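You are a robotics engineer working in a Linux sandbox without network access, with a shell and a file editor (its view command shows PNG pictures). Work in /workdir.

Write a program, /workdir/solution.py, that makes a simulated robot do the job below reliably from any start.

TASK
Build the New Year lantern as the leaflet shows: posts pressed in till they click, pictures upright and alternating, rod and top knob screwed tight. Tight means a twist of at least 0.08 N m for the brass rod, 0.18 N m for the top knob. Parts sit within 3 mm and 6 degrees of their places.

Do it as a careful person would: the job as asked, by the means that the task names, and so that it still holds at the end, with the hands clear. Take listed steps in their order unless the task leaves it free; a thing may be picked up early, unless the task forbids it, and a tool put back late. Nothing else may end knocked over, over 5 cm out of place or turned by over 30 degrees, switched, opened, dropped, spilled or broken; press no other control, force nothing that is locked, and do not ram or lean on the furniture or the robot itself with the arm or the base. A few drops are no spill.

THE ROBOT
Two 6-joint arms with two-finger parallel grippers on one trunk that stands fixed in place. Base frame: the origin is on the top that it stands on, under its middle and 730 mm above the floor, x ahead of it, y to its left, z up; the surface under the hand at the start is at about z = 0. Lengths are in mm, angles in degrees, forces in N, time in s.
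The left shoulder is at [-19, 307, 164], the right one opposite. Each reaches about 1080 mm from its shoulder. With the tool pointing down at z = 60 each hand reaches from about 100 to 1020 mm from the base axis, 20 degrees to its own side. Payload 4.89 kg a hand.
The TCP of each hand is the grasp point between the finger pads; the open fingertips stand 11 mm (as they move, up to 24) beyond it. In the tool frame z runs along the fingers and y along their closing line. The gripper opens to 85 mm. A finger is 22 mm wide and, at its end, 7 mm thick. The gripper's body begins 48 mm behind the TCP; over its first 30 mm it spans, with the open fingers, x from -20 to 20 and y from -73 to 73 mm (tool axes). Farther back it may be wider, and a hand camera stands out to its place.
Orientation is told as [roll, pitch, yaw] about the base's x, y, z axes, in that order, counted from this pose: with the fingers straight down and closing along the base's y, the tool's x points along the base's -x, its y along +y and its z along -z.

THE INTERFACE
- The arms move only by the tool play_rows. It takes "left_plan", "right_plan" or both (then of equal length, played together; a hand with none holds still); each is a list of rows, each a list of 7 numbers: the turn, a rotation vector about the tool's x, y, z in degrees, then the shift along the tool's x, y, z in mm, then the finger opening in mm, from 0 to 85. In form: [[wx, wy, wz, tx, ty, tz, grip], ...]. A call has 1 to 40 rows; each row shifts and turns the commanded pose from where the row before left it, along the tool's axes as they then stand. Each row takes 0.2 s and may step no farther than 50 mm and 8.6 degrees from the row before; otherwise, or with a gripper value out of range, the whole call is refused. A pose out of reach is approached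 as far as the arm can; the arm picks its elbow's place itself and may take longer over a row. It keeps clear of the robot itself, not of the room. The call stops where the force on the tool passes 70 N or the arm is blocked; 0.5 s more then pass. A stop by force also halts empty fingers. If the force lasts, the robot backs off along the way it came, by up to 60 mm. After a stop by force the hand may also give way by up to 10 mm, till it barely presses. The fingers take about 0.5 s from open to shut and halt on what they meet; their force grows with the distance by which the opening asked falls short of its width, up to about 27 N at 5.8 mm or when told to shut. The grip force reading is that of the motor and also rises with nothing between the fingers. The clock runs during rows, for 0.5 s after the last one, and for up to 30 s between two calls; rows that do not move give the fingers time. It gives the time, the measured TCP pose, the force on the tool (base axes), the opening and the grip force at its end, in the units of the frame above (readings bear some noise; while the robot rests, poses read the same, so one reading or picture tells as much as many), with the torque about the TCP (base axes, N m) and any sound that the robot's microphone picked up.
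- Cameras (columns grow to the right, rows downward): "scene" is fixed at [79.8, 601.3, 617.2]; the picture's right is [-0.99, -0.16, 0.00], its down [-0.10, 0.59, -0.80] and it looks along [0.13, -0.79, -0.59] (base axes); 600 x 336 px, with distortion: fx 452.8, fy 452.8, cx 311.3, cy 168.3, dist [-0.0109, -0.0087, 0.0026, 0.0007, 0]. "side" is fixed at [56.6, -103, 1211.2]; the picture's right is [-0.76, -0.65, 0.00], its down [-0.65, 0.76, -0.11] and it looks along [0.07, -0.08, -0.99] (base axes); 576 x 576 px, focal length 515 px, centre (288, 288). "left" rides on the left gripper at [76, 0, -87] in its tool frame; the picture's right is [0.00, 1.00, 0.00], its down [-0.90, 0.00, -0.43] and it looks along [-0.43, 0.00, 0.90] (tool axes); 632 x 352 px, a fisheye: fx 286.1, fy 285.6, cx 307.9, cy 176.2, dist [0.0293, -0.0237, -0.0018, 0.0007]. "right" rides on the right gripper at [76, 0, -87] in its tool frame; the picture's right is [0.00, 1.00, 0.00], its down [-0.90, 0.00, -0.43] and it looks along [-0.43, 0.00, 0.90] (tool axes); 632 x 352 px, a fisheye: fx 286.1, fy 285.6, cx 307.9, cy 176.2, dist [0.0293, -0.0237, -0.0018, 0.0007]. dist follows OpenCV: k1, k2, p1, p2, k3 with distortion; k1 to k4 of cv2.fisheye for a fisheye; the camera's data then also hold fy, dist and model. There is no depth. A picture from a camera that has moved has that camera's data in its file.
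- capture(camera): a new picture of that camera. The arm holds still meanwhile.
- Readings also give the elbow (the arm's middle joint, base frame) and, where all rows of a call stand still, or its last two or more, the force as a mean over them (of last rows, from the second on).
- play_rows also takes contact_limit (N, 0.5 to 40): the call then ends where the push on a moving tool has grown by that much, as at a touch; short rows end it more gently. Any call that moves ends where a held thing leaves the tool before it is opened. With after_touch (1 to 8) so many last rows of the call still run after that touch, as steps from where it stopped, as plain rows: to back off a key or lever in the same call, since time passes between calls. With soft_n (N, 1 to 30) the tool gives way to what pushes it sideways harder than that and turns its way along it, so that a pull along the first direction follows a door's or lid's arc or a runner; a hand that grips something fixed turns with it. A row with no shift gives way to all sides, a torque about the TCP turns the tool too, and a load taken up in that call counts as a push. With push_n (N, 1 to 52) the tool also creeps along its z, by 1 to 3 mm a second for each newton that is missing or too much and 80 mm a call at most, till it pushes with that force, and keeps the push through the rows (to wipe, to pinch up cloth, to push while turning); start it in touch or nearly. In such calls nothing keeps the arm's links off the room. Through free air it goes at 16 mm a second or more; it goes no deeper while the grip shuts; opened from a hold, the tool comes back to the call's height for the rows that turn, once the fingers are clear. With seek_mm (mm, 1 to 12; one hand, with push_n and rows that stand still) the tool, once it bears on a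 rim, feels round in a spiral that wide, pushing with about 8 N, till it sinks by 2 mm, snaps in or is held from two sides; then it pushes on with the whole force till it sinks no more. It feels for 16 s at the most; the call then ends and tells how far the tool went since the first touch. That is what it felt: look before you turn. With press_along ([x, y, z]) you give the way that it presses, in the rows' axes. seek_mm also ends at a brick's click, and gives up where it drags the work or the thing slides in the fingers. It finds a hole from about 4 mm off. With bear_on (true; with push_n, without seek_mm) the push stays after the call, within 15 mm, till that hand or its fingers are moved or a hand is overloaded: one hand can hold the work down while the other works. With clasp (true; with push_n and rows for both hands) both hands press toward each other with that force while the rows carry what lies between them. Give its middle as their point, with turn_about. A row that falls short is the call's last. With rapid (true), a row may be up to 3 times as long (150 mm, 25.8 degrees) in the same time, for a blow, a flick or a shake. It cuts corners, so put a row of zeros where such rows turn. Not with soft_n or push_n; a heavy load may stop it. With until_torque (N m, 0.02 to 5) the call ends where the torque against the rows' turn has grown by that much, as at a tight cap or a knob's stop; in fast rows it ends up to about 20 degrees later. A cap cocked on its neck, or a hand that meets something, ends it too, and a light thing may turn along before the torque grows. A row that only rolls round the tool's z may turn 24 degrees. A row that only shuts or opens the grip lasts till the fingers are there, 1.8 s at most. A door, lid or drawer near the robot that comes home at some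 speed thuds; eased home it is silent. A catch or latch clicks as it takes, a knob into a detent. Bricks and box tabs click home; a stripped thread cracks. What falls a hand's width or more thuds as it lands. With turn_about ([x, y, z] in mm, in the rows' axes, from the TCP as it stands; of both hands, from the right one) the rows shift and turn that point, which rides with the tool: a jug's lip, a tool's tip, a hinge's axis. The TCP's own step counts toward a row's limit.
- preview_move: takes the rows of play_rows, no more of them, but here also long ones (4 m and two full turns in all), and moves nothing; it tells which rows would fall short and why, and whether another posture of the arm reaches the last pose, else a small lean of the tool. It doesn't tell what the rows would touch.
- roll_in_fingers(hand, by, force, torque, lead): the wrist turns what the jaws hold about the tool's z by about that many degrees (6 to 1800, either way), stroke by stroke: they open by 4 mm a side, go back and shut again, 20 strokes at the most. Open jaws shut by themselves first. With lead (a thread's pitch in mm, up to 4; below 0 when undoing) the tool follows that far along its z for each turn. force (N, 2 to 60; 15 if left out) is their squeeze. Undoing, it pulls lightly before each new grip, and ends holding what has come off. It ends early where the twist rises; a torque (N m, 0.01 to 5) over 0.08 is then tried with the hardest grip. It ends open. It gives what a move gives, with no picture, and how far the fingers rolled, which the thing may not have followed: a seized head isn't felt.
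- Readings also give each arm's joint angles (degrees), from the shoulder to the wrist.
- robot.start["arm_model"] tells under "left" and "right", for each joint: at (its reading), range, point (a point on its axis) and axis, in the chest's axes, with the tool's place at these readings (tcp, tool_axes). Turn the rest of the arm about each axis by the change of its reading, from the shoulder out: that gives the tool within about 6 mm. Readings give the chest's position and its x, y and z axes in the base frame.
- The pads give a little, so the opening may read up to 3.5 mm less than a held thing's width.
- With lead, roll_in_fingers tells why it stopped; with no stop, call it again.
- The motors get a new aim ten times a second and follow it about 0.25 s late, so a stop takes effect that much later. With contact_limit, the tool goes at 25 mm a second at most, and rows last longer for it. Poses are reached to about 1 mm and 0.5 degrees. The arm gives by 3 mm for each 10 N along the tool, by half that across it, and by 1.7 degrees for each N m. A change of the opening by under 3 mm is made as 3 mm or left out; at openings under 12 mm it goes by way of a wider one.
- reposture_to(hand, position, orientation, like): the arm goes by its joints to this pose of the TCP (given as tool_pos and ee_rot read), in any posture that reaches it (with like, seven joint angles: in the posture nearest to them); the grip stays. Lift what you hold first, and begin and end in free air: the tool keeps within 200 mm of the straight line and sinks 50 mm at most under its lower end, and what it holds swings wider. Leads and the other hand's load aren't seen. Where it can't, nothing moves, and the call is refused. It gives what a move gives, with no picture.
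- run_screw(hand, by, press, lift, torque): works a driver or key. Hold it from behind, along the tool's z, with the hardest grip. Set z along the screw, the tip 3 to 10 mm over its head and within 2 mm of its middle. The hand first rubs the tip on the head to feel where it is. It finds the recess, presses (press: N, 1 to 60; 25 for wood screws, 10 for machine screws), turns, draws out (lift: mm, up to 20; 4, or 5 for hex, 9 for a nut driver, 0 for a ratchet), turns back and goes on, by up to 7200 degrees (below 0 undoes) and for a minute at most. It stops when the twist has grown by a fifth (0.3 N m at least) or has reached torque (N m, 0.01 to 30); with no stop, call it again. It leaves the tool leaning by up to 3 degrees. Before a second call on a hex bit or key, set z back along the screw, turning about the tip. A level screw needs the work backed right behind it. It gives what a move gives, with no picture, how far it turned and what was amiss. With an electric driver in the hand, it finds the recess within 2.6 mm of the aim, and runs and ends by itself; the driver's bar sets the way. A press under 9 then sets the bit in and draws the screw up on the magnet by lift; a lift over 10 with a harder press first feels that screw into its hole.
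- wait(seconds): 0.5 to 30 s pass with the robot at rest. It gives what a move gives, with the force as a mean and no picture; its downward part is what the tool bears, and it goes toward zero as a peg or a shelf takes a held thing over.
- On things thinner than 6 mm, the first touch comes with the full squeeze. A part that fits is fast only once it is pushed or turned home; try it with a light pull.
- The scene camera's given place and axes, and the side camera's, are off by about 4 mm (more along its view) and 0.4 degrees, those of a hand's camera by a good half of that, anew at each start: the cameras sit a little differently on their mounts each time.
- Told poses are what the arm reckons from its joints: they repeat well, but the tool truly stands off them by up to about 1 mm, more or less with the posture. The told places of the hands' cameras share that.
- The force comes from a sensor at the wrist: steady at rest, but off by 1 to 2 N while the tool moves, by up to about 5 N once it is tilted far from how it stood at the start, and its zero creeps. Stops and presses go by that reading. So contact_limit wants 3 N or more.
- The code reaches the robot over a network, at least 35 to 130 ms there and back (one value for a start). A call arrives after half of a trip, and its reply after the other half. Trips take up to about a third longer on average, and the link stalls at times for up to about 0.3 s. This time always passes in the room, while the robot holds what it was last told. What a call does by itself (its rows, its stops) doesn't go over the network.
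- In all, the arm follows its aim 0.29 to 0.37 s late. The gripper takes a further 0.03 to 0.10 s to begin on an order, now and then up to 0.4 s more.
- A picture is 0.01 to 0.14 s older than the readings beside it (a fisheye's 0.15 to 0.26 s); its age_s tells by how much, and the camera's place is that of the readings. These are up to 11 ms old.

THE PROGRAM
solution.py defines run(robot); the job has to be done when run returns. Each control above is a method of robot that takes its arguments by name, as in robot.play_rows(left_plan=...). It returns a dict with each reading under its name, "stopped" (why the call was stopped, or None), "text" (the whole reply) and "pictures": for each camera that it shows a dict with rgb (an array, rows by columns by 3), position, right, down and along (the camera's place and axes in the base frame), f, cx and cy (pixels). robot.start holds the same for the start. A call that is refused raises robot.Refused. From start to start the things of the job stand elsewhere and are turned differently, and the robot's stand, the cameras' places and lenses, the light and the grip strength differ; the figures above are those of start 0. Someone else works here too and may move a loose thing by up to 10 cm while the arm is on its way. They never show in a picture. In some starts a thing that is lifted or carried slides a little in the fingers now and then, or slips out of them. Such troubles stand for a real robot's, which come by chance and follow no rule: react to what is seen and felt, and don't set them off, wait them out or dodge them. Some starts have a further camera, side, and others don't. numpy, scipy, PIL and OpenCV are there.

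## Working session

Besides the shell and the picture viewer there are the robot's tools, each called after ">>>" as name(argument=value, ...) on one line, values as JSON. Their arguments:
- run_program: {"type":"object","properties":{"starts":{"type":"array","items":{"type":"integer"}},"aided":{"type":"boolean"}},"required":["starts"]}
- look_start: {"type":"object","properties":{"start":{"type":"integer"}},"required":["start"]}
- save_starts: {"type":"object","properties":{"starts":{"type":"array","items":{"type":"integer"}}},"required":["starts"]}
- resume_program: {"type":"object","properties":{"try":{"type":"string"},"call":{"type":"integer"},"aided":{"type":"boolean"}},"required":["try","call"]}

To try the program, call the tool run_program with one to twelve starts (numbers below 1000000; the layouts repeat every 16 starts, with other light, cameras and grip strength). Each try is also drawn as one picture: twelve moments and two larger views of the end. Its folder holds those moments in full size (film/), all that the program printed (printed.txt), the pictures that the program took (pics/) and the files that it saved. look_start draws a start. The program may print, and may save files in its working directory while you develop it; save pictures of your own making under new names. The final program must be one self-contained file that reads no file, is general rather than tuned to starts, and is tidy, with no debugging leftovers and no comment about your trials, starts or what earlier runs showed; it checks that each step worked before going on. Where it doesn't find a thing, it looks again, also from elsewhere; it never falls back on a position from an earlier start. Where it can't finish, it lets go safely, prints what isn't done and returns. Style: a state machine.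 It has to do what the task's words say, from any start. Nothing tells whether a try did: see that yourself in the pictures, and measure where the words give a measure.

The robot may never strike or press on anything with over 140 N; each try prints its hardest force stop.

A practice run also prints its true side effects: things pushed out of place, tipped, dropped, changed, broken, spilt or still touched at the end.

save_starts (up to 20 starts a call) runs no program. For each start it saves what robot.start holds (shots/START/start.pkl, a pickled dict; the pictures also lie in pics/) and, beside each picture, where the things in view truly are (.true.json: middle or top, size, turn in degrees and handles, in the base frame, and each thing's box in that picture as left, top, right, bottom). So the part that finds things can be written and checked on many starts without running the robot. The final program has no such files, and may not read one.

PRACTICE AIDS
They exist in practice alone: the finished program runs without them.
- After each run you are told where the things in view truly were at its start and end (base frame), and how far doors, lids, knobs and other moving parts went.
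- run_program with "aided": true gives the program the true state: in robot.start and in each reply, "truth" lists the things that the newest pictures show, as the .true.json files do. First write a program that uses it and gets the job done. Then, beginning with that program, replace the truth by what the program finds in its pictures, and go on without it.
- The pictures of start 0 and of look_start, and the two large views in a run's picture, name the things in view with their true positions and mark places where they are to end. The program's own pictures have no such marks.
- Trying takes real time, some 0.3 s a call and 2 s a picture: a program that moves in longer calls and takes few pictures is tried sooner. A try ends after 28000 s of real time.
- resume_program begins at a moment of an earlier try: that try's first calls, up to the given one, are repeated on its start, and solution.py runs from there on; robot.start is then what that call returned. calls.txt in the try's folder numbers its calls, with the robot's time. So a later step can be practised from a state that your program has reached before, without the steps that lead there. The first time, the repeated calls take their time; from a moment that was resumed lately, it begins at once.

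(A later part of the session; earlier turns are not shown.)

View /workdir/tmp/a.png

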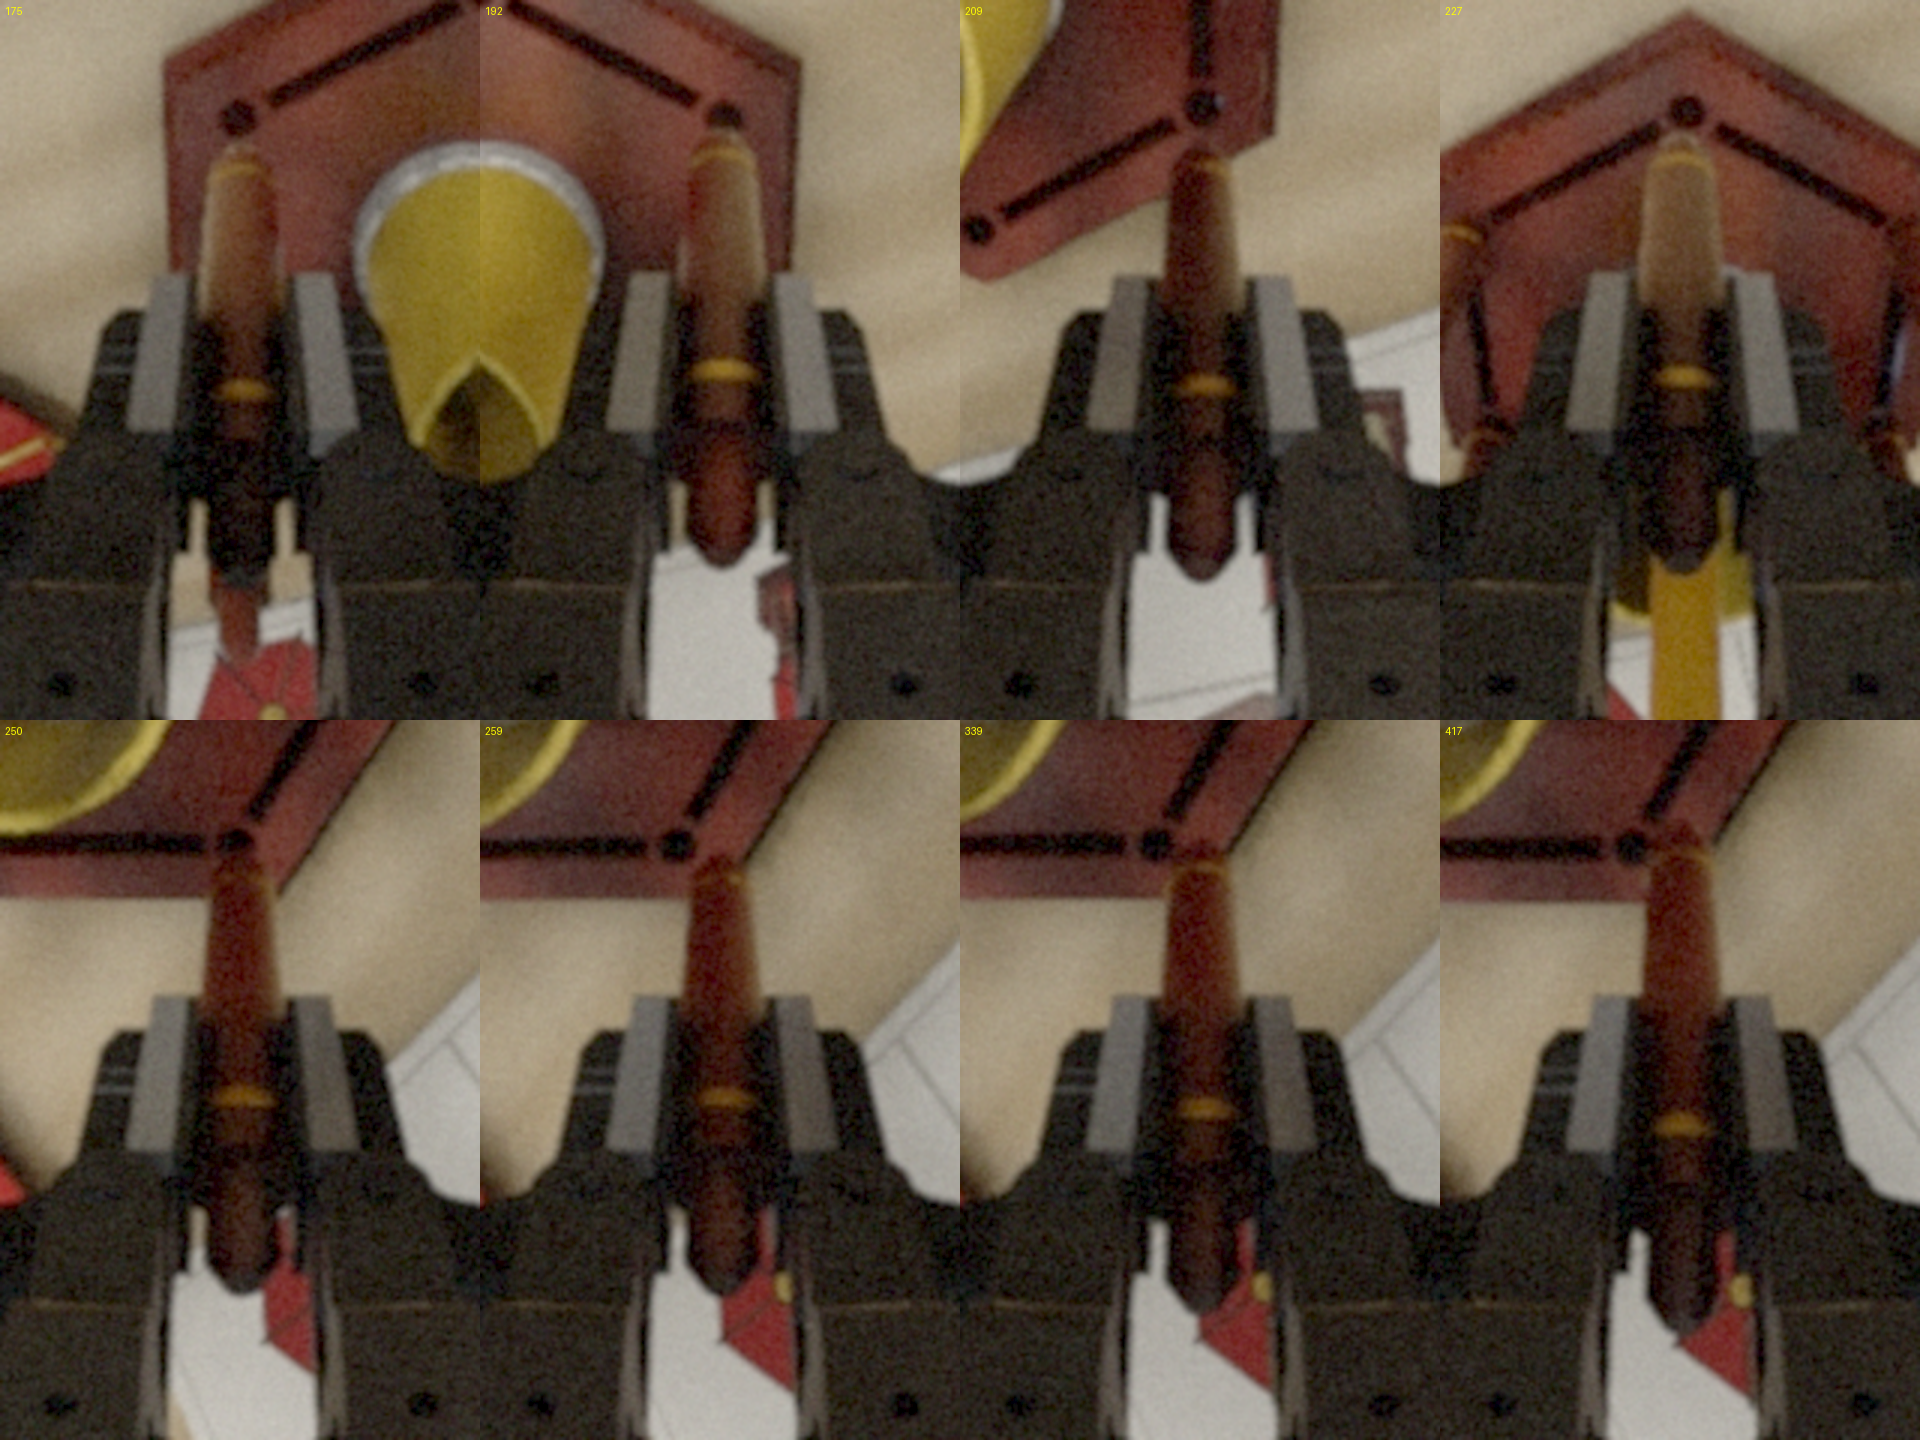

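```bash
cd /workdir && cat src/c_view.py
```

```text
# ---------------------------------------------------------------- pictures and outlines

CAMERA_MOUNT = Pose((76, 0, -87), Rotation.from_matrix([[0, -0.903, -0.43], [1, 0, 0], [0, -0.43, 0.903]]).as_matrix())


COLOURS = ("wood", "red", "dark", "gold", "green", "white", "cream")


def ramp(value, none, full):
    return np.clip((value - none) / (full - none), 0, 1)


def colour_shares(rgb, usable):
    """How much each pixel looks like each of the job's colours, judged against the table's wood."""
    logs = np.log(cv2.GaussianBlur(rgb.astype(np.float32), (0, 0), 0.7) + 6)
    hues = np.dstack([logs[..., 0] - logs[..., 1], logs[..., 1] - logs[..., 2], logs[..., 1]])
    wood, pool = vec(0.15, 0.27, 4.9), hues[::3, ::3][usable[::3, ::3] > 0]
    for window in (1.0, 0.6, 0.6):
        alike = pool[np.all(np.abs(pool - wood) < (0.11 * window, 0.14 * window, 0.8), 1)]
        wood = np.median(alike, 0) if len(alike) > 200 else wood
    red, yellow, light = np.moveaxis(hues - wood.astype(np.float32), 2, 0)
    tint = red - 0.4 * yellow
    scarlet = ramp(tint, 0.2, 0.35) * ramp(light + red, -0.6, -0.35)
    gold = ramp(yellow - 0.9 * np.maximum(red, 0), 0.2, 0.4)
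    return np.dstack([
        ramp(np.abs(tint), 0.09, 0.05) * ramp(yellow, -0.14, -0.09) * ramp(yellow, 0.3, 0.2) * ramp(light, -1.4, -1.1),
        scarlet, ramp(tint, 0.06, 0.14) * ramp(light + red, -0.1, -0.35) * (1 - scarlet) * (1 - gold), gold,
        ramp(red, -0.18, -0.3) * ramp(yellow, -0.25, -0.15),
        ramp(yellow, -0.07, -0.12) * ramp(np.abs(red + 0.08), 0.14, 0.09) * ramp(light, -0.6, -0.3),
        ramp(tint, -0.02, -0.045) * ramp(red, -0.25, -0.18) * ramp(yellow, -0.15, -0.1) * ramp(yellow, 0.4, 0.3)])


class View:
    """A hand camera's picture, which maps between points and pixels."""

    def __init__(self, picture, tool, opening=85.0, mount=CAMERA_MOUNT):
        self.rgb = np.asarray(picture["rgb"])
        self.focal = vec(picture["f"], picture.get("fy", picture["f"]))
        self.centre = vec(picture["cx"], picture["cy"])
        self.bend = vec(picture["dist"])
        self.tool = tool
        self.camera = tool @ mount
        self.tones = cv2.GaussianBlur(np.sqrt(self.rgb.astype(np.float32) / 255), (0, 0), 0.6)
        rows, columns = np.indices(self.rgb.shape[:2])
        self.open = (np.hypot(columns - self.centre[0], rows - self.centre[1]) < 1.07 * self.focal[0]).astype(np.uint8)
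        self.open[:3] = self.open[-3:] = self.open[:, :3] = self.open[:, -3:] = 0
        self.hide(placed(tool, np.vstack([HAND_BODY[:2], hand_balls(opening)[len(HAND_BODY):]])), 3)

    def colours(self):
        return colour_shares(self.rgb, self.open).astype(np.float32)

    def hide(self, balls, margin=0.0):
        """Marks the pixels that these balls cover as telling nothing."""
        local = (balls[:, :3] - self.camera.p) @ self.camera.R
        away = np.linalg.norm(local, axis=1)
        for pixel, size, ahead in zip(self.pixels(balls[:, :3]), (balls[:, 3] + margin) / away, local[:, 2] / away):
            if size < 1 and ahead > 0.17:
                cv2.circle(self.open, tuple(int(round(c)) for c in pixel),
                           int(1.08 * self.focal[0] * math.asin(size)) + 1, 0, -1)

    def distortion(self, angle):
        return 1 + np.polyval(vec(self.bend[::-1], 0), angle ** 2)

    def pixels(self, points, camera=None):
        camera = camera or self.camera
        local = (np.asarray(points, float) - camera.p) @ camera.R
        out = np.hypot(local[..., 0], local[..., 1]) + 1e-9
        angle = np.minimum(np.arctan2(out, local[..., 2]), 1.4)
        return local[..., :2] * (angle * self.distortion(angle) / out)[..., None] * self.focal + self.centre

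    def rays(self, pixels):
        offset = (np.asarray(pixels, float) - self.centre) / self.focal
        bent = np.hypot(offset[..., 0], offset[..., 1]) + 1e-9
        angle = bent
        for _ in range(8):
            angle = bent / self.distortion(np.minimum(angle, 1.4))
        local = np.concatenate([offset * (np.sin(angle) / bent)[..., None], np.cos(angle)[..., None]], -1)
        return local @ self.camera.R.T

    def shows(self, pixels):
        return sample(self.open, pixels, cv2.INTER_NEAREST) > 0


def sample(image, pixels, method=cv2.INTER_LINEAR):
    """The image's values at any array of pixels; zero outside it."""
    spots = np.asarray(pixels, np.float32).reshape(-1, 2)
    padded = np.resize(spots, (len(spots) // 1024 + 1, 1024, 2))
    values = cv2.remap(image, padded, None, method).reshape(-1, *image.shape[2:])
    return values[:len(spots)].reshape(*np.shape(pixels)[:-1], *image.shape[2:])


# An outline has a row for each sample of an edge: its point, its tangent, the direction across it, and
# 1 where the picture gets lighter in that direction, -1 where darker, 0 where it may do either.

def segment(a, b, across, lighter=0, spacing=3.0):
    a, b = vec(a), vec(b)
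    count = max(2, round(norm(b - a) / spacing))
    points = a + (b - a) * (np.arange(count)[:, None] + 0.5) / count
    return np.c_[points, np.tile(vec(unit(b - a), across, lighter), (count, 1))]


def circle(radius, z, lighter=0, centre=(0, 0), count=24):
    out = np.array([heading(360 * k / count) for k in range(count)])
    return np.c_[vec(centre[:2], z) + radius * out, np.cross(UP, out), out, np.full(count, lighter)]


def rectangle(half_x, half_y, z, lighter=0, spacing=3.0):
    return np.vstack([segment((-half_x, s * half_y, z), (half_x, s * half_y, z), (0, s, 0), lighter, spacing)
                      for s in (-1, 1)] +
                     [segment((s * half_x, -half_y * 0.7, z), (s * half_x, half_y * 0.7, z), (s, 0, 0), lighter,
                              spacing) for s in (-1, 1)])


def moved(pose, outline):
    return np.c_[pose(outline[:, :3]), outline[:, 3:6] @ pose.R.T, outline[:, 6:9] @ pose.R.T, outline[:, 9]]


def sixfold(outline):
    return np.vstack([moved(flat((0, 0), 60 * k), outline) for k in range(6)])


def hexagon(radius, z, lighter=0, spacing=5.0):
    return sixfold(segment(radius * heading(0) + z * UP, radius * heading(60) + z * UP, heading(30), lighter, spacing))


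def flanks(eye, radius, low, high, centre=(0, 0), lighter=0, spacing=4.0):
    """The two lines along which an upright cylinder's side turns away from the eye."""
    towards = vec(eye[:2], 0) - vec(centre[:2], 0)
    spread = math.degrees(math.acos(min(1.0, radius / (norm(towards) + 1e-9))))
    outs = [heading(bearing(towards) + s * spread) for s in (-1, 1)]
    return np.vstack([segment(vec(centre[:2], low) + radius * out, vec(centre[:2], high) + radius * out, out,
                              lighter, spacing) for out in outs])


def facing(outline, eye, sign=1):
    """The samples whose outward direction points to the eye's side, or with sign -1 away from it."""
    return outline[sign * np.sum((eye - outline[:, :3]) * outline[:, 6:9], 1) > 0]


def in_picture(view, outline):
    """Pixels and unit normals of an outline that is given in the base frame."""
    pixels = view.pixels(outline[:, :3])
    along = unit(view.pixels(outline[:, :3] + 0.2 * outline[:, 3:6]) - pixels)
    normals = np.c_[-along[:, 1], along[:, 0]]
    outward = np.sum(normals * (view.pixels(outline[:, :3] + 0.2 * outline[:, 6:9]) - pixels), 1)
    return pixels, normals * np.where(outward < 0, -1, 1)[:, None]


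EDGE_FLOOR, EDGE_FULL = 0.02, 0.09
EDGE_ERROR, INDEPENDENT_EDGES = 0.35, 16


def edge_profiles(view, outline, reach):
    """For each sample, how strong an edge lies at each half pixel along its normal."""
    pixels, normals = in_picture(view, outline)
    offsets = np.arange(-2 * reach - 2, 2 * reach + 3) / 2
    spots = pixels[:, None] + offsets[:, None] * normals[:, None]
    sideways = np.c_[normals[:, 1], -normals[:, 0]][:, None]
    tones = sum(sample(view.tones, spots + s * sideways) for s in (-1.2, 0, 1.2)) / 3
    change = tones[:, 4:] - tones[:, :-4]
    strength = np.linalg.norm(change, axis=2)
    strength[(change @ vec(0.5, 0.3, 0.2)) * outline[:, 9:] < 0] = 0
    seen = view.shows(spots)
    strength[~(seen[:, 4:] & seen[:, :-4])] = 0
    return pixels, normals, offsets[2:-2], strength


def find_edges(view, outline, reach):
    """The nearest clear edge to each sample: its pixel, the normal there, a weight and the offset."""
    pixels, normals, offsets, strength = edge_profiles(view, outline, reach)
    before, middle, after = strength[:, :-2], strength[:, 1:-1], strength[:, 2:]
    peaks = (middle >= before) & (middle > after) & (middle > EDGE_FLOOR) & (before > 0) & (after > 0)
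    merit = peaks * np.sqrt(middle) * np.exp(-0.7 * (offsets[1:-1] / reach) ** 2)
    rows, best = np.arange(len(pixels)), merit.argmax(1)
    a, b, c = before[rows, best], middle[rows, best], after[rows, best]
    offset = offsets[1:-1][best] + 0.25 * (a - c) / np.minimum(a - 2 * b + c, -1e-6)
    weight = (merit[rows, best] > 0) * np.minimum(1, b / EDGE_FULL)
    offset = np.where(weight > 0, offset, 0)
    return pixels + offset[:, None] * normals, normals, weight, offset


def nudged(pose, change):
    """The pose shifted and turned along its own axes."""
    return pose @ Pose(change[:3], turn(change[3:]))


def in_sight(view, points, blockers):
    return view.shows(view.pixels(points)) & ~hidden(points, view.camera.p, blockers, 1.0)


def fit_outline(views, shape, pose, slack, blockers=NO_SOLIDS, reaches=(4, 3, 2, 2), mount_slack=None):
    """Fits a shape's pose to the edges in the views.

    shape(eye) gives the outline seen from eye, in the thing's own frame; slack says how far each of the pose's
    six values may stray. With mount_slack the camera's mount is fitted too. Gives the pose, the share of
    the visible outline that lies on edges, and the mount.
    """
    mount = views[0].tool.inverse() @ views[0].camera
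    scale = vec(slack, np.zeros(6) if mount_slack is None else mount_slack)
    free = np.flatnonzero(scale)

    def unpack(values):
        change = np.zeros(12)
        change[free] = values * scale[free]
        return nudged(pose, change[:6]), nudged(mount, change[6:])

    def match(values, reach):
        thing, camera = unpack(values)
        found = []
        for view in views:
            view.camera = view.camera if mount_slack is None else view.tool @ camera
            outline = shape(thing.inverse()(view.camera.p))
            outline = outline[in_sight(view, thing(outline[:, :3]), blockers)]
            if len(outline):
                found.append((view, outline[:, :3], *find_edges(view, moved(thing, outline), reach)))
        return found

    def errors(values, found):
        thing, camera = unpack(values)
        return vec(*[np.sum(normals * (view.pixels(thing(points), None if mount_slack is None else view.tool @ camera)
                                       - pixels), 1) for view, points, pixels, normals, *_ in found])

    values, unity = np.zeros(len(free)), np.eye(len(free))
    for reach in reaches if len(free) else ():
        found = match(values, reach)
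        if not found:
            return pose, 0.0, mount
        trust = vec(*[weight ** 2 * min(1, INDEPENDENT_EDGES / len(weight)) for *_, weight, _ in found])
        error = errors(values, found)
        slopes = np.stack([(errors(values + 0.01 * step, found) - error) / 0.01 for step in unity], 1)
        step = np.zeros(len(free))
        for spread in reach * vec(1, 0.6, 0.4, 0.3, 0.25, 0.25):
            weighted = slopes.T * trust / (1 + ((error + slopes @ step) / spread) ** 2) / EDGE_ERROR ** 2
            step = -np.linalg.solve(weighted @ slopes + unity, weighted @ error + values)
        values = values + step
    hits = [(weight > 0.3) & (np.abs(offset) < 1.0) for *_, weight, offset in match(values, 2)]
    thing, camera = unpack(values)
    return thing, float(vec(*hits).mean()) if sum(map(len, hits)) > 8 else 0.0, camera


def disc(reach, step=1.0):
    """Level shifts up to this long."""
    line = np.arange(-math.ceil(reach / step), math.ceil(reach / step) + 1) * step
    return np.array([(x, y, 0) for x in line for y in line if math.hypot(x, y) <= reach + 0.1], float)


def search_outline(views, shape, pose, shifts, turns=(0,), blockers=NO_SOLIDS):
    """The pose, shifted and turned about the upright by those of the given amounts that lay most of it on edges."""
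    best, lengths = (-1.0, pose), np.linalg.norm(shifts, axis=1)
    for angle in turns:
        thing, score = Pose(pose.p, yawed(angle) @ pose.R), -0.06 * lengths / (lengths.max() + 5)
        for view in views:
            outline = moved(thing, shape(thing.inverse()(view.camera.p)))
            outline = outline[~hidden(outline[:, :3], view.camera.p, blockers)]
            outline = outline[::max(1, len(outline) // 200)]
            if len(outline):
                _, normals = in_picture(view, outline)
                spots = view.pixels(outline[None, :, :3] + shifts[:, None])
                change = sample(view.tones, spots + 1.5 * normals) - sample(view.tones, spots - 1.5 * normals)
                strength = np.minimum(np.linalg.norm(change, axis=2) / (1.5 * EDGE_FULL), 1)
                strength[(change @ vec(0.5, 0.3, 0.2)) * outline[:, 9] < 0] = 0
                seen = view.shows(spots)
                score = score + (strength * seen).sum(1) / np.maximum(seen.sum(1), 0.6 * len(outline))
        if score.max() > best[0]:
            best = (float(score.max()), thing + shifts[score.argmax()])
    return best[1]
```

```bash
cd /workdir && cat src/d_parts.py; cat tmp/off.py
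```

```text
# ---------------------------------------------------------------- the parts

def lathe(*steps):
    """Solids for stacked cylinders, each given as radius, bottom and top."""
    return np.vstack([solid((0, 0), top, radius, bottom=bottom) for radius, bottom, top in steps])


def solids_at(pose, solids):
    """Solids of an upright thing, in the frame that its pose is given in."""
    out = solids.copy()
    out[:, :2] = solids[:, :2] @ pose.R[:2, :2].T + pose.p[:2]
    out[:, 2:4] = solids[:, 2:4] @ pose.R[:2, :2].T
    out[:, 7:] += pose.p[2]
    return out


def point_gaps(points, solids):
    points = np.reshape(points, (-1, 3))
    return solid_gaps(np.c_[points, np.zeros(len(points))], solids).min(1)


def footprint_gaps(points, solids, nearest=True):
    """Level distances from the points to the solids, or to the nearest of them."""
    gaps = solid_gaps(np.c_[points[:, :2], np.zeros((len(points), 2))],
                      np.c_[solids[:, :7], np.tile((-1e3, 1e3), (len(solids), 1))])
    return gaps.min(1, initial=1e3) if nearest else gaps


def skin_of(block):
    """Points all over a solid's side."""
    x, y, cos, sin, half_x, half_y, radius, bottom, top = block
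    if radius > max(half_x, half_y):
        count = max(6, round(radius / 4))
        rim = radius * np.array([heading(360 * k / count)[:2] for k in range(count)])
    else:
        corners = np.array([(-1, -1), (1, -1), (1, 1), (-1, 1)]) * (half_x + radius, half_y + radius)
        rim = np.vstack([np.linspace(a, b, math.ceil(norm(b - a) / 27), endpoint=False)
                         for a, b in zip(corners, np.roll(corners, -1, 0))])
    rim = rim @ np.array([[cos, sin], [-sin, cos]]) + (x, y)
    levels = np.linspace(bottom, top, math.ceil((top - bottom) / 30) + 1)
    return np.vstack([np.c_[rim, np.full(len(rim), z)] for z in levels])


def box_edges(half_x, half_y, bottom, top, spacing=4.0):
    uprights = [segment((sx * half_x, sy * half_y, bottom), (sx * half_x, sy * half_y, top), (sx, sy, 0), 0, spacing)
                for sx in (-1, 1) for sy in (-1, 1)]
    return np.vstack([rectangle(half_x, half_y, z, 0, spacing) for z in (bottom, top)] + uprights)


def paint(**shares):
    return np.array([shares.get(colour, 0.0) for colour in COLOURS], np.float32)


ON_SIDE = np.array([[0.0, 0.0, -1.0], [0.0, 1.0, 0.0], [1.0, 0.0, 0.0]])
ON_FACE = ON_SIDE @ yawed(-90)


class Kind:
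    """A part's shape and look. Its own frame stands upright under its middle."""

    def __init__(self, name, blocks, colour, edges, fold=0, turned=()):
        self.name, self.blocks, self.colour, self.edges = name, blocks, colour, edges
        self.fold, self.turned = fold, turned
        self.skins = [skin_of(block) for block in blocks]
        self.skin = np.vstack(self.skins)
        self.core = np.vstack([0.85 * skin + 0.15 * skin.mean(0) for skin in self.skins])
        self.height = blocks[:, 8].max()
        self.middle = self.height / 2 * UP
        self.radius = np.linalg.norm(self.skin[:, :2], axis=1).max()
        self.lying = None
        if self.height > 2 * self.radius:
            self.lying = Pose((self.height / 2, 0, blocks[0, 5] if fold else self.radius), ON_FACE if fold else ON_SIDE)

    def resting(self, pose, within=3.0):
        """The exact pose of standing or lying on the table that this pose comes within so many mm and degrees of."""
        middle, slopes = pose(self.middle), np.degrees(np.arccos(np.clip(np.abs(pose.R[2]), 0, 1)))
        if pose.tilt < within:
            rest = flat(middle, pose.yaw)
        elif self.lying and (slopes[1] if self.fold else 90 - slopes[2]) < within:
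            rest = flat(middle, bearing(-pose.R[:, 2])) @ self.lying
        else:
            return None
        return rest if abs(rest(self.middle)[2] - middle[2]) < within else None

    def flipped(self, pose):
        return pose @ Pose(2 * self.middle, turn((180, 0, 0)))

    def outline(self, eye):
        """The edges that an eye at this place in the part's frame can see."""
        outline = np.vstack([self.edges] + [flanks(eye, *step) for step in self.turned])
        return outline[~hidden(outline[:, :3], eye, self.blocks)]


def turned_kind(name, colour, steps, *edges):
    return Kind(name, lathe(*steps), colour, np.vstack(edges), turned=[s for s in steps if s[2] - s[1] > 7])


def hexagon_solids(radius, bottom, top, inner=0.0):
    """Three boxes that fill a hexagon, or six that make a hexagonal frame."""
    apothem, within = radius * 0.866, inner * 0.866
    if not inner:
        return np.vstack([solid((0, 0), top, 0, (radius / 2, apothem), 60 * k, bottom) for k in range(3)])
    return np.vstack([solid((apothem + within) / 2 * heading(30 + 60 * k), top, 0,
                            (radius / 2, (apothem - within) / 2), 120 + 60 * k, bottom) for k in range(6)])


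def side_place(k, z=0.0):
    return flat(PANE_APOTHEM * heading(30 + 60 * k), 120 + 60 * k, z)


POST_CIRCLE, PANE_APOTHEM = 70.0, 60.6
BASE_TOP, CROWN_SEAT = 25.7, 116.0
MAHOGANY, BRASS = paint(dark=1, red=0.6, white=0.4), paint(gold=1)

BASE = Kind("base", np.vstack([hexagon_solids(94, 0, 8), hexagon_solids(88, 8, BASE_TOP), lathe((4, BASE_TOP, 37))]),
            MAHOGANY, np.vstack([sixfold(circle(4.9, BASE_TOP, 1, (POST_CIRCLE, 0), 12)), hexagon(88, BASE_TOP),
                                 sixfold(moved(side_place(0), rectangle(27, 2.8, BASE_TOP, 1, 5)))]), 6)
CROWN = Kind("crown", hexagon_solids(90, 0, 10, 50), MAHOGANY,
             np.vstack([sixfold(circle(5.7, 10, 0, (POST_CIRCLE, 0), 12)), hexagon(90, 10), hexagon(50, 10),
                        sixfold(moved(side_place(0), rectangle(27.5, 3.25, 10, 0, 5)))]), 6)
ROOF = Kind("roof", np.vstack([hexagon_solids(80, 0, 18), hexagon_solids(100, 18, 20), lathe((62, 20, 27), (38, 27, 35),
                                                                                          (16.5, 35, 56))]),
            paint(red=1, dark=0.3), np.vstack([hexagon(100, 20), circle(16.5, 56), circle(7.8, 56, 1)]), 6)
ROD = turned_kind("rod", BRASS, [(7, 0, 155), (4, 155, 175)], circle(7, 0), circle(7, 155), circle(3.3, 175, count=12))
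RING = turned_kind("light ring", paint(white=1, gold=0.6), [(29, 0, 10), (24, 10, 20)], circle(29, 0, count=40),
                   circle(29, 10, count=40), circle(23.8, 20, count=32), circle(7.8, 20, 1))
TUBE = turned_kind("shade tube", paint(gold=1, dark=0.3), [(27.5, 0, 70)], circle(27.5, 0, count=40),
                   circle(27.5, 70, count=40), circle(25, 70, count=40))
POST = turned_kind("post", paint(dark=1, red=0.6, gold=0.3),
                   [(4.4, 0, 10), (7, 10, 101), (4, 101, 113), (2.6, 113, 117)],
                   circle(4, 0, count=12), circle(7, 10, count=16), circle(7, 101, count=16), circle(2.5, 117, count=8),
                   *[circle(7, z, count=16) for z in (18.3, 21.3, 89.3, 92.3)])
JADE = turned_kind("jade ring", paint(green=1), [(15, 0, 10)], circle(15, 0, count=32), circle(15, 10, count=32),
                   circle(4.9, 10, count=16))
KNOB = turned_kind("top knob", BRASS, [(13.7, 0, 16), (8.5, 16, 22), (4, 22, 28)], circle(13.7, 0, count=32),
                   circle(13.7, 16, count=32), circle(4, 28, count=16), circle(4.6, 0, 1, count=16))
PANE_EDGES = np.vstack([box_edges(26, 2, 0, 126, 6)] + [segment((x, -1, z), (x, 1, z), (x / 26, 0, 0), spacing=0.17)
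                                                        for x in (-26, 26) for z in (0, 126)])
BLOSSOM = Kind("blossom pane", solid((0, 0), 126, 0, (26, 2), bottom=0), paint(red=1, dark=0.7), PANE_EDGES, 2)
BAMBOO = Kind("bamboo pane", BLOSSOM.blocks, paint(cream=1, white=0.7, green=1), PANE_EDGES, 2)
PANES = (BLOSSOM, BAMBOO)
ON_EDGE = Pose((63, 0, 26), ON_SIDE)
# A pane's picture lies nearer to its top than to its bottom: it fills the last rows of these points, not the first.
PANE_FACE = np.array([(x, 0, z) for z in range(23, 104) for x in range(-19, 20, 2)], float)
# A post's top pin is longer than its foot, so the first points lie within it and the second ones beyond it.
PIN_TIP, PAST_FOOT = np.outer(np.arange(112.5, 116), UP), np.outer(np.arange(-5.0, -1.5), UP)
RACK_SLOTS = [flat((0, y), 0, 6) for y in (90, 54, 18, -18, -54, -90)]
RACK = Kind("rack", solid((0, 0), 30, 0, (31, 105), bottom=0), paint(wood=1),
            np.vstack([box_edges(31, 105, 0, 30, 5)] +
                      [segment((x, slot.p[1] + s * 2.5, 8), (x, slot.p[1] + s * 2.5, 30), (0, s, 0), 1)
                       for slot in RACK_SLOTS for s in (-1, 1) for x in (-31, 31)]), 2)
POST_HOLES = [flat((x, y), 0, 10) for y in (60, 20, -20) for x in (-21, 21)]
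ROD_HOLE = flat((0, -62), 0, 5)
STAND = Kind("stand", solid((0, 0), 20, 0, (39, 85), bottom=0), paint(wood=1), box_edges(39, 85, 0, 20, 5), 1)


class Thing:
    """A part, or a holder of parts, and where it is thought to be."""

    def __init__(self, kind, holder=None, seat=None):
        self.kind, self.holder, self.seat = kind, holder, seat
        self.just_found = False

    @property
    def pose(self):
        """Its pose in the base frame, or None while that is unknown."""
        if self.holder is None or self.seat is None:
            return self.seat
        return self.holder.pose and self.holder.pose @ self.seat

    @property
    def points(self):
        return self.pose(self.kind.skin)

    @property
    def slack(self):
        """How far each of its pose's six values may stray: along the table if it is level, else only a little."""
        plumb = np.abs(self.pose.R[2]) > 0.99999
        slack = vec(20 * ~plumb, 15 * plumb) if plumb.any() else np.full(6, 0.7)
        return slack * vec(np.ones(5), bool(self.kind.fold))

    def put(self, pose, holder=None):
        self.holder, self.seat = holder, holder.pose.inverse() @ pose if holder else pose

    def solids(self, pose=None):
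        pose = pose or self.pose
        if pose.tilt < 3:
            return solids_at(pose, self.kind.blocks)
        boxes = []
        for points in map(pose, self.kind.skins):
            centre, size, yaw = cv2.minAreaRect(points[:, :2].astype(np.float32))
            boxes.append(solid(centre, points[:, 2].max(), 0, vec(size) / 2, yaw, points[:, 2].min()))
        return np.vstack(boxes)
__name__='x'
exec(open('/workdir/tmp/sv2.py').read())
import time
LOG=[]
def note(*a): LOG.append(a)
class FR:
    def __init__(s,st,P):
        s.start=pickle.load(open(f'/workdir/shots/{st}/start.pkl','rb')); p=P[-1]; s.start['right_joint angles']=list(p['q']); s.start['left_joint angles']=list(p['ql'])
def mkview(p):
    v=View(p,Pose(*p['tool']),85,CAMERA_MOUNT); v.hide(np.vstack([MAST,arm_bulk(p['q']),arm_bulk(p['ql'])*(1,-1,1,1)])); return v
def truth(P):
    T={}
    for p in P:
        for t in p['truth']: T[(t['name'],tuple(t['centre']))]=t
    return list(T.values())
def stock(s,fresh=False):
    import os
    P=survey(s); job=Job(FR(s,P)); job.world.fixed=np.vstack([MAST,left_arm_balls(P[-1]['ql'])]); f=f'/workdir/tmp/stock{s}.pkl'
    if fresh or not os.path.exists(f):
        job.views=[mkview(p) for p in P]; job.take_stock(); pickle.dump(([(t.seat.p,t.seat.R) if t.seat else None for t in job.world.things],job.world.clutter,job.table_edge),open(f,'wb'))
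    else:
        seats,job.world.clutter,job.table_edge=pickle.load(open(f,'rb'))
        for t,q in zip(job.world.things,seats): t.seat=q and Pose(*q)
    return job,P
def mapimg(job,label='',k=0.25,extra=()):
    im=np.full((220,400,3),255,np.uint8); px=lambda x,y:(int((420-y)*k),int((780-x)*k))
    def dr(sol,col,fill):
        for x,y,c,s_,hx,hy,r,lo,hi in sol:
            if r>0: cv2.circle(im,px(x,y),max(1,int(r*k)),col(hi),fill)
            else:
                pts=np.array([px(x+a*hx*c-b*hy*s_,y+a*hx*s_+b*hy*c) for a,b in ((1,1),(1,-1),(-1,-1),(-1,1))])
                cv2.fillPoly(im,[pts],col(hi)) if fill<0 else cv2.polylines(im,[pts],True,col(hi))
    dr(job.world.clutter,lambda h:(int(max(0,230-h*.7)),)*3,-1); dr(job.world.known(),lambda h:(0,0,200) if h>80 else (200,80,0),1)
    for e in extra: dr(e,lambda h:(0,170,0),1)
    cv2.circle(im,px(60,-420),int(222*k),(0,160,255)); cv2.circle(im,px(60,-420),int(84*k),(0,160,255),-1); cv2.putText(im,label,(3,14),0,0.5,(0,0,255),2); cv2.rectangle(im,(0,0),(399,219),(0,0,0)); return im
```

```bash
cd /workdir && ./mkr.sh && cat tmp/sv2.py | head -40; cat src/b_world.py
```

```text
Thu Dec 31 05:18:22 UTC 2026
exec(open('/workdir/tmp/dev.py').read())
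import glob
def survey(s): return pickle.load(open(sorted(glob.glob(f'/workdir/runs/*_start{s}/survey.pkl'))[-1],'rb'))
if __name__=='__main__':
  ims=[]
  for s in range(16):
    P=survey(s)
    # median orthomosaic
    st=[]
    gx=np.arange(400,-1200,-4.); gy=np.arange(760,-120,-4.)
    Q=np.stack(np.broadcast_arrays(gy[:,None],gx[None,:],5.),-1)
    for p in P:
        if p['hand']!='right': continue
        v=View(p,Pose(*p['tool'])); v.hide(np.vstack([PEDESTAL,arm_balls(chain(p['q'])[0])[:-5]]))
        uv=v.pixels(Q); im=sample(v.rgb,uv).astype(float); im[~v.shows(uv)]=np.nan; st.append(im)
    m=np.nan_to_num(np.nanmedian(st,0)).astype(np.uint8)[...,::-1].copy(); cv2.putText(m,str(s),(3,14),0,0.5,(255,255,255)); ims.append(m)
  show(ims,1600)


# ---------------------------------------------------------------- what is in the way

def solid(xy, top, radius=0.0, half=(0.0, 0.0), yaw=0.0, bottom=-50.0):
    """An upright solid whose footprint is a box with rounded corners."""
    return np.array([[xy[0], xy[1], *heading(yaw)[:2], half[0], half[1], radius, bottom, top]], float)


def solid_gaps(balls, solids):
    """Distance from each ball to each solid."""
    dx, dy = balls[:, :1] - solids[:, 0], balls[:, 1:2] - solids[:, 1]
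    u = np.abs(dx * solids[:, 2] + dy * solids[:, 3]) - solids[:, 4]
    v = np.abs(dy * solids[:, 2] - dx * solids[:, 3]) - solids[:, 5]
    side = np.hypot(np.maximum(u, 0), np.maximum(v, 0)) + np.minimum(np.maximum(u, v), 0) - solids[:, 6]
    height = np.maximum(solids[:, 7] - balls[:, 2:3], balls[:, 2:3] - solids[:, 8])
    outside = np.hypot(np.maximum(side, 0), np.maximum(height, 0))
    return outside + np.minimum(np.maximum(side, height), 0) - balls[:, 3:]


def cover(points, eye, solids, grown):
    """For each point, the share of its way to the eye that lies behind solids."""
    cos, sin, radius = solids[:, 2], solids[:, 3], solids[:, 6] + grown
    x, y, way = points[:, :1] - solids[:, 0], points[:, 1:2] - solids[:, 1], (eye - points + 1e-7).T[:, :, None]
    square, lead = way[0] ** 2 + way[1] ** 2, x * way[0] + y * way[1]
    root = lead ** 2 - square * (x ** 2 + y ** 2 - (np.hypot(solids[:, 4], solids[:, 5]) + radius) ** 2)
    enter, leave = ((-lead + sign * np.sqrt(np.maximum(root, 0))) / square for sign in (-1, 1))
    for at, by, half in ((x * cos + y * sin, way[0] * cos + way[1] * sin, solids[:, 4] + radius),
                         (y * cos - x * sin, way[1] * cos - way[0] * sin, solids[:, 5] + radius),
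                         (points[:, 2:] - solids[:, 7:].mean(1), way[2], np.ptp(solids[:, 7:], axis=1) / 2 + grown)):
        enter = np.maximum(enter, -at / by - half / np.abs(by))
        leave = np.minimum(leave, -at / by + half / np.abs(by))
    return np.where((leave > np.maximum(enter, 0)) & (enter < 1), leave, 0).max(1, initial=0)


def hidden(points, eye, solids, grown=-0.15):
    return cover(points, eye, solids, grown) > 0


MAST = np.vstack([beads((0, 0, 30), (0, 0, 60), 62, 2), beads((-80, 0, 90), (50, 0, 90), 45, 4),
                  beads((0, 0, 100), (-190, 0, 1100), 45, 22)])
PEDESTAL = beads(ARM_BASE - 150 * UP, ARM_BASE, SHOULDER_RADIUS, 4)
WRIST_GUARD = np.array([[0, 0, -242, 77], [0, 0, -190, 75], [0, 0, -140, 57], [82, 0, -101, 28]], float)
NO_BALLS, NO_SOLIDS = np.zeros((0, 4)), np.zeros((0, 9))
WALL = solid((1260, 0), 2000, half=(500, 3000))
SHOULDER_SPARE = 10.0  # the shoulder keeps to its circle, so it needs this much less room than the links
UNSEEN_TABLE = solid((400, -400), 280, half=(600, 1200))


class World:
    """The job's things, whatever else stands on the table, and the robot's parts that keep still."""

    def __init__(self):
        self.things = []
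        self.haunts = []  # solids for the places where a thing that is being searched for may be
        self.clutter = UNSEEN_TABLE
        self.fixed = MAST

    def group(self, thing):
        """A thing and all that it holds."""
        return [thing] + [rider for other in self.things if other.holder is thing for rider in self.group(other)]

    def known(self, ignore=()):
        return np.vstack([NO_SOLIDS] + [thing.solids() for thing in self.things if thing.pose and thing not in ignore])

    def haunt(self, thing, poses):
        for pose in poses:
            thing.put(pose)
            self.haunts += [member.solids() for member in self.group(thing)]

    def solids(self, ignore=()):
        return np.vstack([WALL, self.clutter, self.known(ignore), *self.haunts])

    def swing_range(self, swing, ignore=()):
        """How far the shoulder can swing to either side of this angle before it comes near a thing."""
        angles = np.arange(JOINT_LOW[0], JOINT_HIGH[0] + 1)
        balls = np.array([vec(ARM_BASE + SHOULDER_OUT * heading(angle + 90), SHOULDER_RADIUS) for angle in angles])
        gaps = solid_gaps(balls, self.known(ignore)).min(1, initial=100) + SHOULDER_SPARE
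        barred = angles[gaps < min(TRAVEL_ROOM[1], np.interp(swing, angles, gaps) - 1.5)]
        return barred[barred < swing].max(initial=-180), barred[barred > swing].min(initial=180)

    def room(self, opening, load=NO_BALLS, ignore=()):
        """A function of the joint angles that gives three gaps: the hand's, the arm's, and the robot's to itself."""
        hand, solids = hand_balls(opening), self.solids(ignore)
        body = hand[:len(HAND_BODY)]
        guard = np.vstack([WRIST_GUARD, body[:-2], hand[len(HAND_BODY)::3], load])
        carried = np.vstack([hand, load])

        def gaps(q):
            if q is None:
                return np.full(3, -math.inf)
            points, tool = chain(q)
            arm, front, low = arm_balls(points), placed(tool, guard), placed(tool, body)
            near = solids[solid_gaps(vec(tool((0, 0, -60)), 290)[None], solids)[0] < 0]
            ahead = placed(tool, carried)
            links = solid_gaps(arm, solids).min(1) + SHOULDER_SPARE * (np.arange(len(arm)) < 6)
            return vec(solid_gaps(ahead, near).min(initial=60), links.min(),
                       min(ball_gap(np.vstack([arm, front]), self.fixed) + 5,
                           ball_gap(front, np.vstack([PEDESTAL, arm[:13]])) + 2,
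                           (arm[:, 2] - arm[:, 3]).min(), (low[:, 2] - low[:, 3]).min(),
                           8 * (ahead[:, 2] - ahead[:, 3]).min() + 20))

        return gaps

    def room_holding(self, thing, seat, opening):
        """The same while the hand holds a thing at this seat in the tool frame."""
        group, into_hand = self.group(thing), seat @ thing.pose.inverse()
        load = np.vstack([(into_hand @ member.pose)(member.kind.skin) for member in group])
        return self.room(opening, np.c_[load, np.ones(len(load))], group)


# ---------------------------------------------------------------- moving the arms

ROW_MM, ROW_DEG = 45.0, 8.0
TRAVEL_ROOM = vec(22, 11, 4)


def eased(count):
    """Shares from 0 to 1 whose first and last steps are shorter than those in between."""
    steps = np.minimum(1.0, np.minimum(np.arange(count) + 1, count - np.arange(count)) / 3)
    return np.cumsum(steps) / steps.sum()


def joint_steps(a, b, mm, degrees):
    """How many even steps keep the tool's steps from joints a to b within these sizes."""
    poses = [tool_at(a + (b - a) * s) for s in np.linspace(0, 1, 9)]
    gaps = np.array([p.gap_to(n) for p, n in zip(poses, poses[1:])]).max(0) * 8
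    return max(1, math.ceil(max(gaps[0] / mm, gaps[1] / degrees)))


def rising(q, by, along=UP):
    """Joint waypoints that take the tool straight on by so much."""
    return [joints_for(tool_at(q) + step * along) for step in np.linspace(0, by, math.ceil(by / 70) + 1)[1:]]


def find_route(start, goal, room, tries=400):
    """Joint waypoints from start to goal that leave room, or None. Less room will do near the two ends."""
    ends = [(tool_at(q).p, room(q) - 1) for q in (start, goal)]
    draw = np.random.default_rng(1)

    def free(q, growth):
        place = tool_at(q).p
        need = np.min([TRAVEL_ROOM] + [gaps + growth * max(0, norm(place - p) - 25) for p, gaps in ends], 0)
        return np.all(room(q) >= need)

    def clear(a, b, growth):
        shares = np.linspace(0, 1, joint_steps(a, b, 16, 4) + 1)[1:]
        return all(free(a + (b - a) * s, growth) for s in draw.permutation(shares))

    tall = lambda q: vec(q[0], -5, 0, 80, 75, 90, q[6])
    level = ends[1][0][2] - ends[0][0][2]
    options = [[]] + [rising(start, by + max(level, 0)) + rising(goal, by + max(-level, 0))[::-1]
                      for by in (0, 40, 90, 150, 220, 300)]
    options += [rising(start, out) + [tall(start), tall(goal)] + rising(goal, back)[::-1]
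                for out, back in itertools.product((150, 60, 0), repeat=2)]
    for growth in (vec(0.4, 0, 0), vec(0.12, 0, 0), 0.0):
        for via in options:
            if all(q is not None for q in via):
                legs = [(a, b) for a, b in zip([start] + via, via + [goal]) if np.abs(a - b).max() > 0.02]
                if all(clear(a, b, growth) for a, b in legs):
                    return [b for _, b in legs]
    return explore(start, goal, functools.partial(clear, growth=0.0), draw, tries)


def explore(start, goal, clear, draw, tries):
    """Grows a tree of short clear legs from both ends till they meet, then cuts the corners."""
    trees = [[[start]], [[goal]]]
    nearest = lambda tree, q: min(tree, key=lambda path: norm(path[-1] - q))
    for attempt in range(tries):
        mine, other = trees[attempt % 2], trees[1 - attempt % 2]
        aim = draw.uniform(JOINT_LOW, JOINT_HIGH) * 0.6 + 0.4 * (start + goal) / 2
        path = nearest(mine, aim)
        q = path[-1] + unit(aim - path[-1]) * draw.uniform(8, 40)
        if joints_for(tool_at(q)) is None or norm(joints_for(tool_at(q)) - q) > 1 or not clear(path[-1], q):
            continue
        mine.append(path + [q])
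        if clear(q, nearest(other, q)[-1]):
            whole = (mine[-1] + nearest(other, q)[::-1])[::1 - 2 * (attempt % 2)]
            kept = [0]
            while kept[-1] < len(whole) - 1:
                kept.append(next(k for k in range(len(whole) - 1, kept[-1], -1)
                                 if k == kept[-1] + 1 or clear(whole[kept[-1]], whole[k])))
            return [whole[k] for k in kept[1:]]
    return None


def read_tool(reply, hand):
    axes = Rotation.from_euler("xyz", reply[hand + "_ee_rot"], degrees=True).as_matrix()
    return Pose(reply[hand + "_tool_pos"], axes @ TOOL_DOWN)


def mirrored(pose):
    return Pose(MIRROR @ pose.p, MIRROR @ pose.R @ MIRROR)


def left_arm_balls(q):
    points, tool = chain(q)
    return np.vstack([PEDESTAL, arm_balls(points), placed(tool, hand_balls(85)[::2])]) * (1, -1, 1, 1)


class Arm:
    """Drives the right arm along paths that are checked against the world."""

    def __init__(self, robot, world):
        self.robot, self.world = robot, world
        self.reply = robot.start
        self.aim = self.tool
        self.opening = min(self.gap, 85.0)
        self.held, self.grip, self.least_gap = None, None, 0.0
        self.snapped = False

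    @property
    def tool(self):
        return read_tool(self.reply, "right")

    pose = tool

    @property
    def joints(self):
        return vec(self.reply["right_joint angles"])

    @property
    def gap(self):
        return float(self.reply["right_finger_gap"])

    @property
    def force(self):
        return vec(self.reply["right_contact_force"])

    def room(self):
        if self.held:
            return self.world.room_holding(self.held, self.held.seat, self.gap)
        return self.world.room(self.gap, hand_balls(self.opening)[len(HAND_BODY):])

    def reposture(self, hand, q):
        """Moves either arm by its joints, through free air."""
        tool = mirrored(tool_at(q)) if hand == "left" else tool_at(q)
        angles = Rotation.from_matrix(tool.R @ TOOL_DOWN).as_euler("xyz", degrees=True)
        self.reply = self.robot.reposture_to(hand=hand, position=tool.p.tolist(), orientation=angles.tolist(),
                                             like=q.tolist())
        self.aim = self.tool if hand == "right" else self.aim

    def rows_through(self, poses):
        rows, last = [], self.aim
        for pose in poses:
            step = last.inverse() @ pose
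            rows.append([*map(float, rotvec_of(step.R)), *map(float, step.p), float(self.opening)])
            last = pose
        return rows

    def play(self, poses, **options):
        """Plays rows through these poses; tells whether the tool got to the last one."""
        for first in range(0, len(poses), 40):
            part = poses[first:first + 40]
            self.reply = self.robot.play_rows(right_plan=self.rows_through(part), **options)
            self.snapped |= "heard: snap" in self.reply["text"]
            note("play", self)
            if self.held and self.gap < self.least_gap:
                thing, self.held, self.aim = self.held, None, self.tool
                thing.put(thing.pose - thing.points[:, 2].min() * UP)
                self.set_fingers(self.grip.opening)
                raise Missing(thing, "slipped out of the fingers")
            off, twisted = self.tool.gap_to(part[-1])
            arrived = not self.reply["stopped"] and off < 2.5 + 0.02 * self.aim.gap_to(part[-1])[0] and twisted < 2
            self.aim = part[-1].towards(self.tool, 0.3) if arrived and "push_n" not in options else self.tool
            if not arrived:
                return False
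        return True

    def line(self, goal, mm=ROW_MM, degrees=ROW_DEG, **options):
        off, twisted = self.aim.gap_to(goal)
        count = max(1, math.ceil(max(off / mm, twisted / degrees)))
        return self.play([self.aim.towards(goal, s) for s in eased(count + 2 * (count > 1))], **options)

    def shift(self, by, mm=ROW_MM, **options):
        return self.line(self.aim + by, mm, **options)

    def ease(self, goal):
        """Goes to a near pose slowly, and no farther than to a touch."""
        if not self.line(goal, 5, 2, contact_limit=7):
            raise Trouble("something is in the way")

    def settle(self, goal, within=0.4):
        """Goes to a near pose, and again till the reading agrees with it sideways."""
        self.ease(goal)
        for attempt in range(3):
            if norm((self.tool.p - goal.p)[:2]) < within * (1 + attempt / 2):
                return
            self.play([goal + 1.5 * UP, goal])

    def set_fingers(self, opening):
        self.opening = float(np.clip(opening, 0, 85))
        self.play([self.aim] * 2)

    def follow(self, waypoints):
        poses = []
        for a, b in zip([self.joints] + waypoints, waypoints):
            count = joint_steps(a, b, ROW_MM - 4, ROW_DEG - 0.6)
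            poses += [tool_at(a + (b - a) * s) for s in eased(count + 2 * (count > 1))]
        return self.play(poses)

    def travel(self, goal):
        q = joints_for(goal)
        waypoints = None if q is None else find_route(self.joints, q, self.room())
        if waypoints is None:
            raise Trouble("no clear way for the arm")
        if not self.follow(waypoints):
            raise Trouble("the arm did not get through")
```

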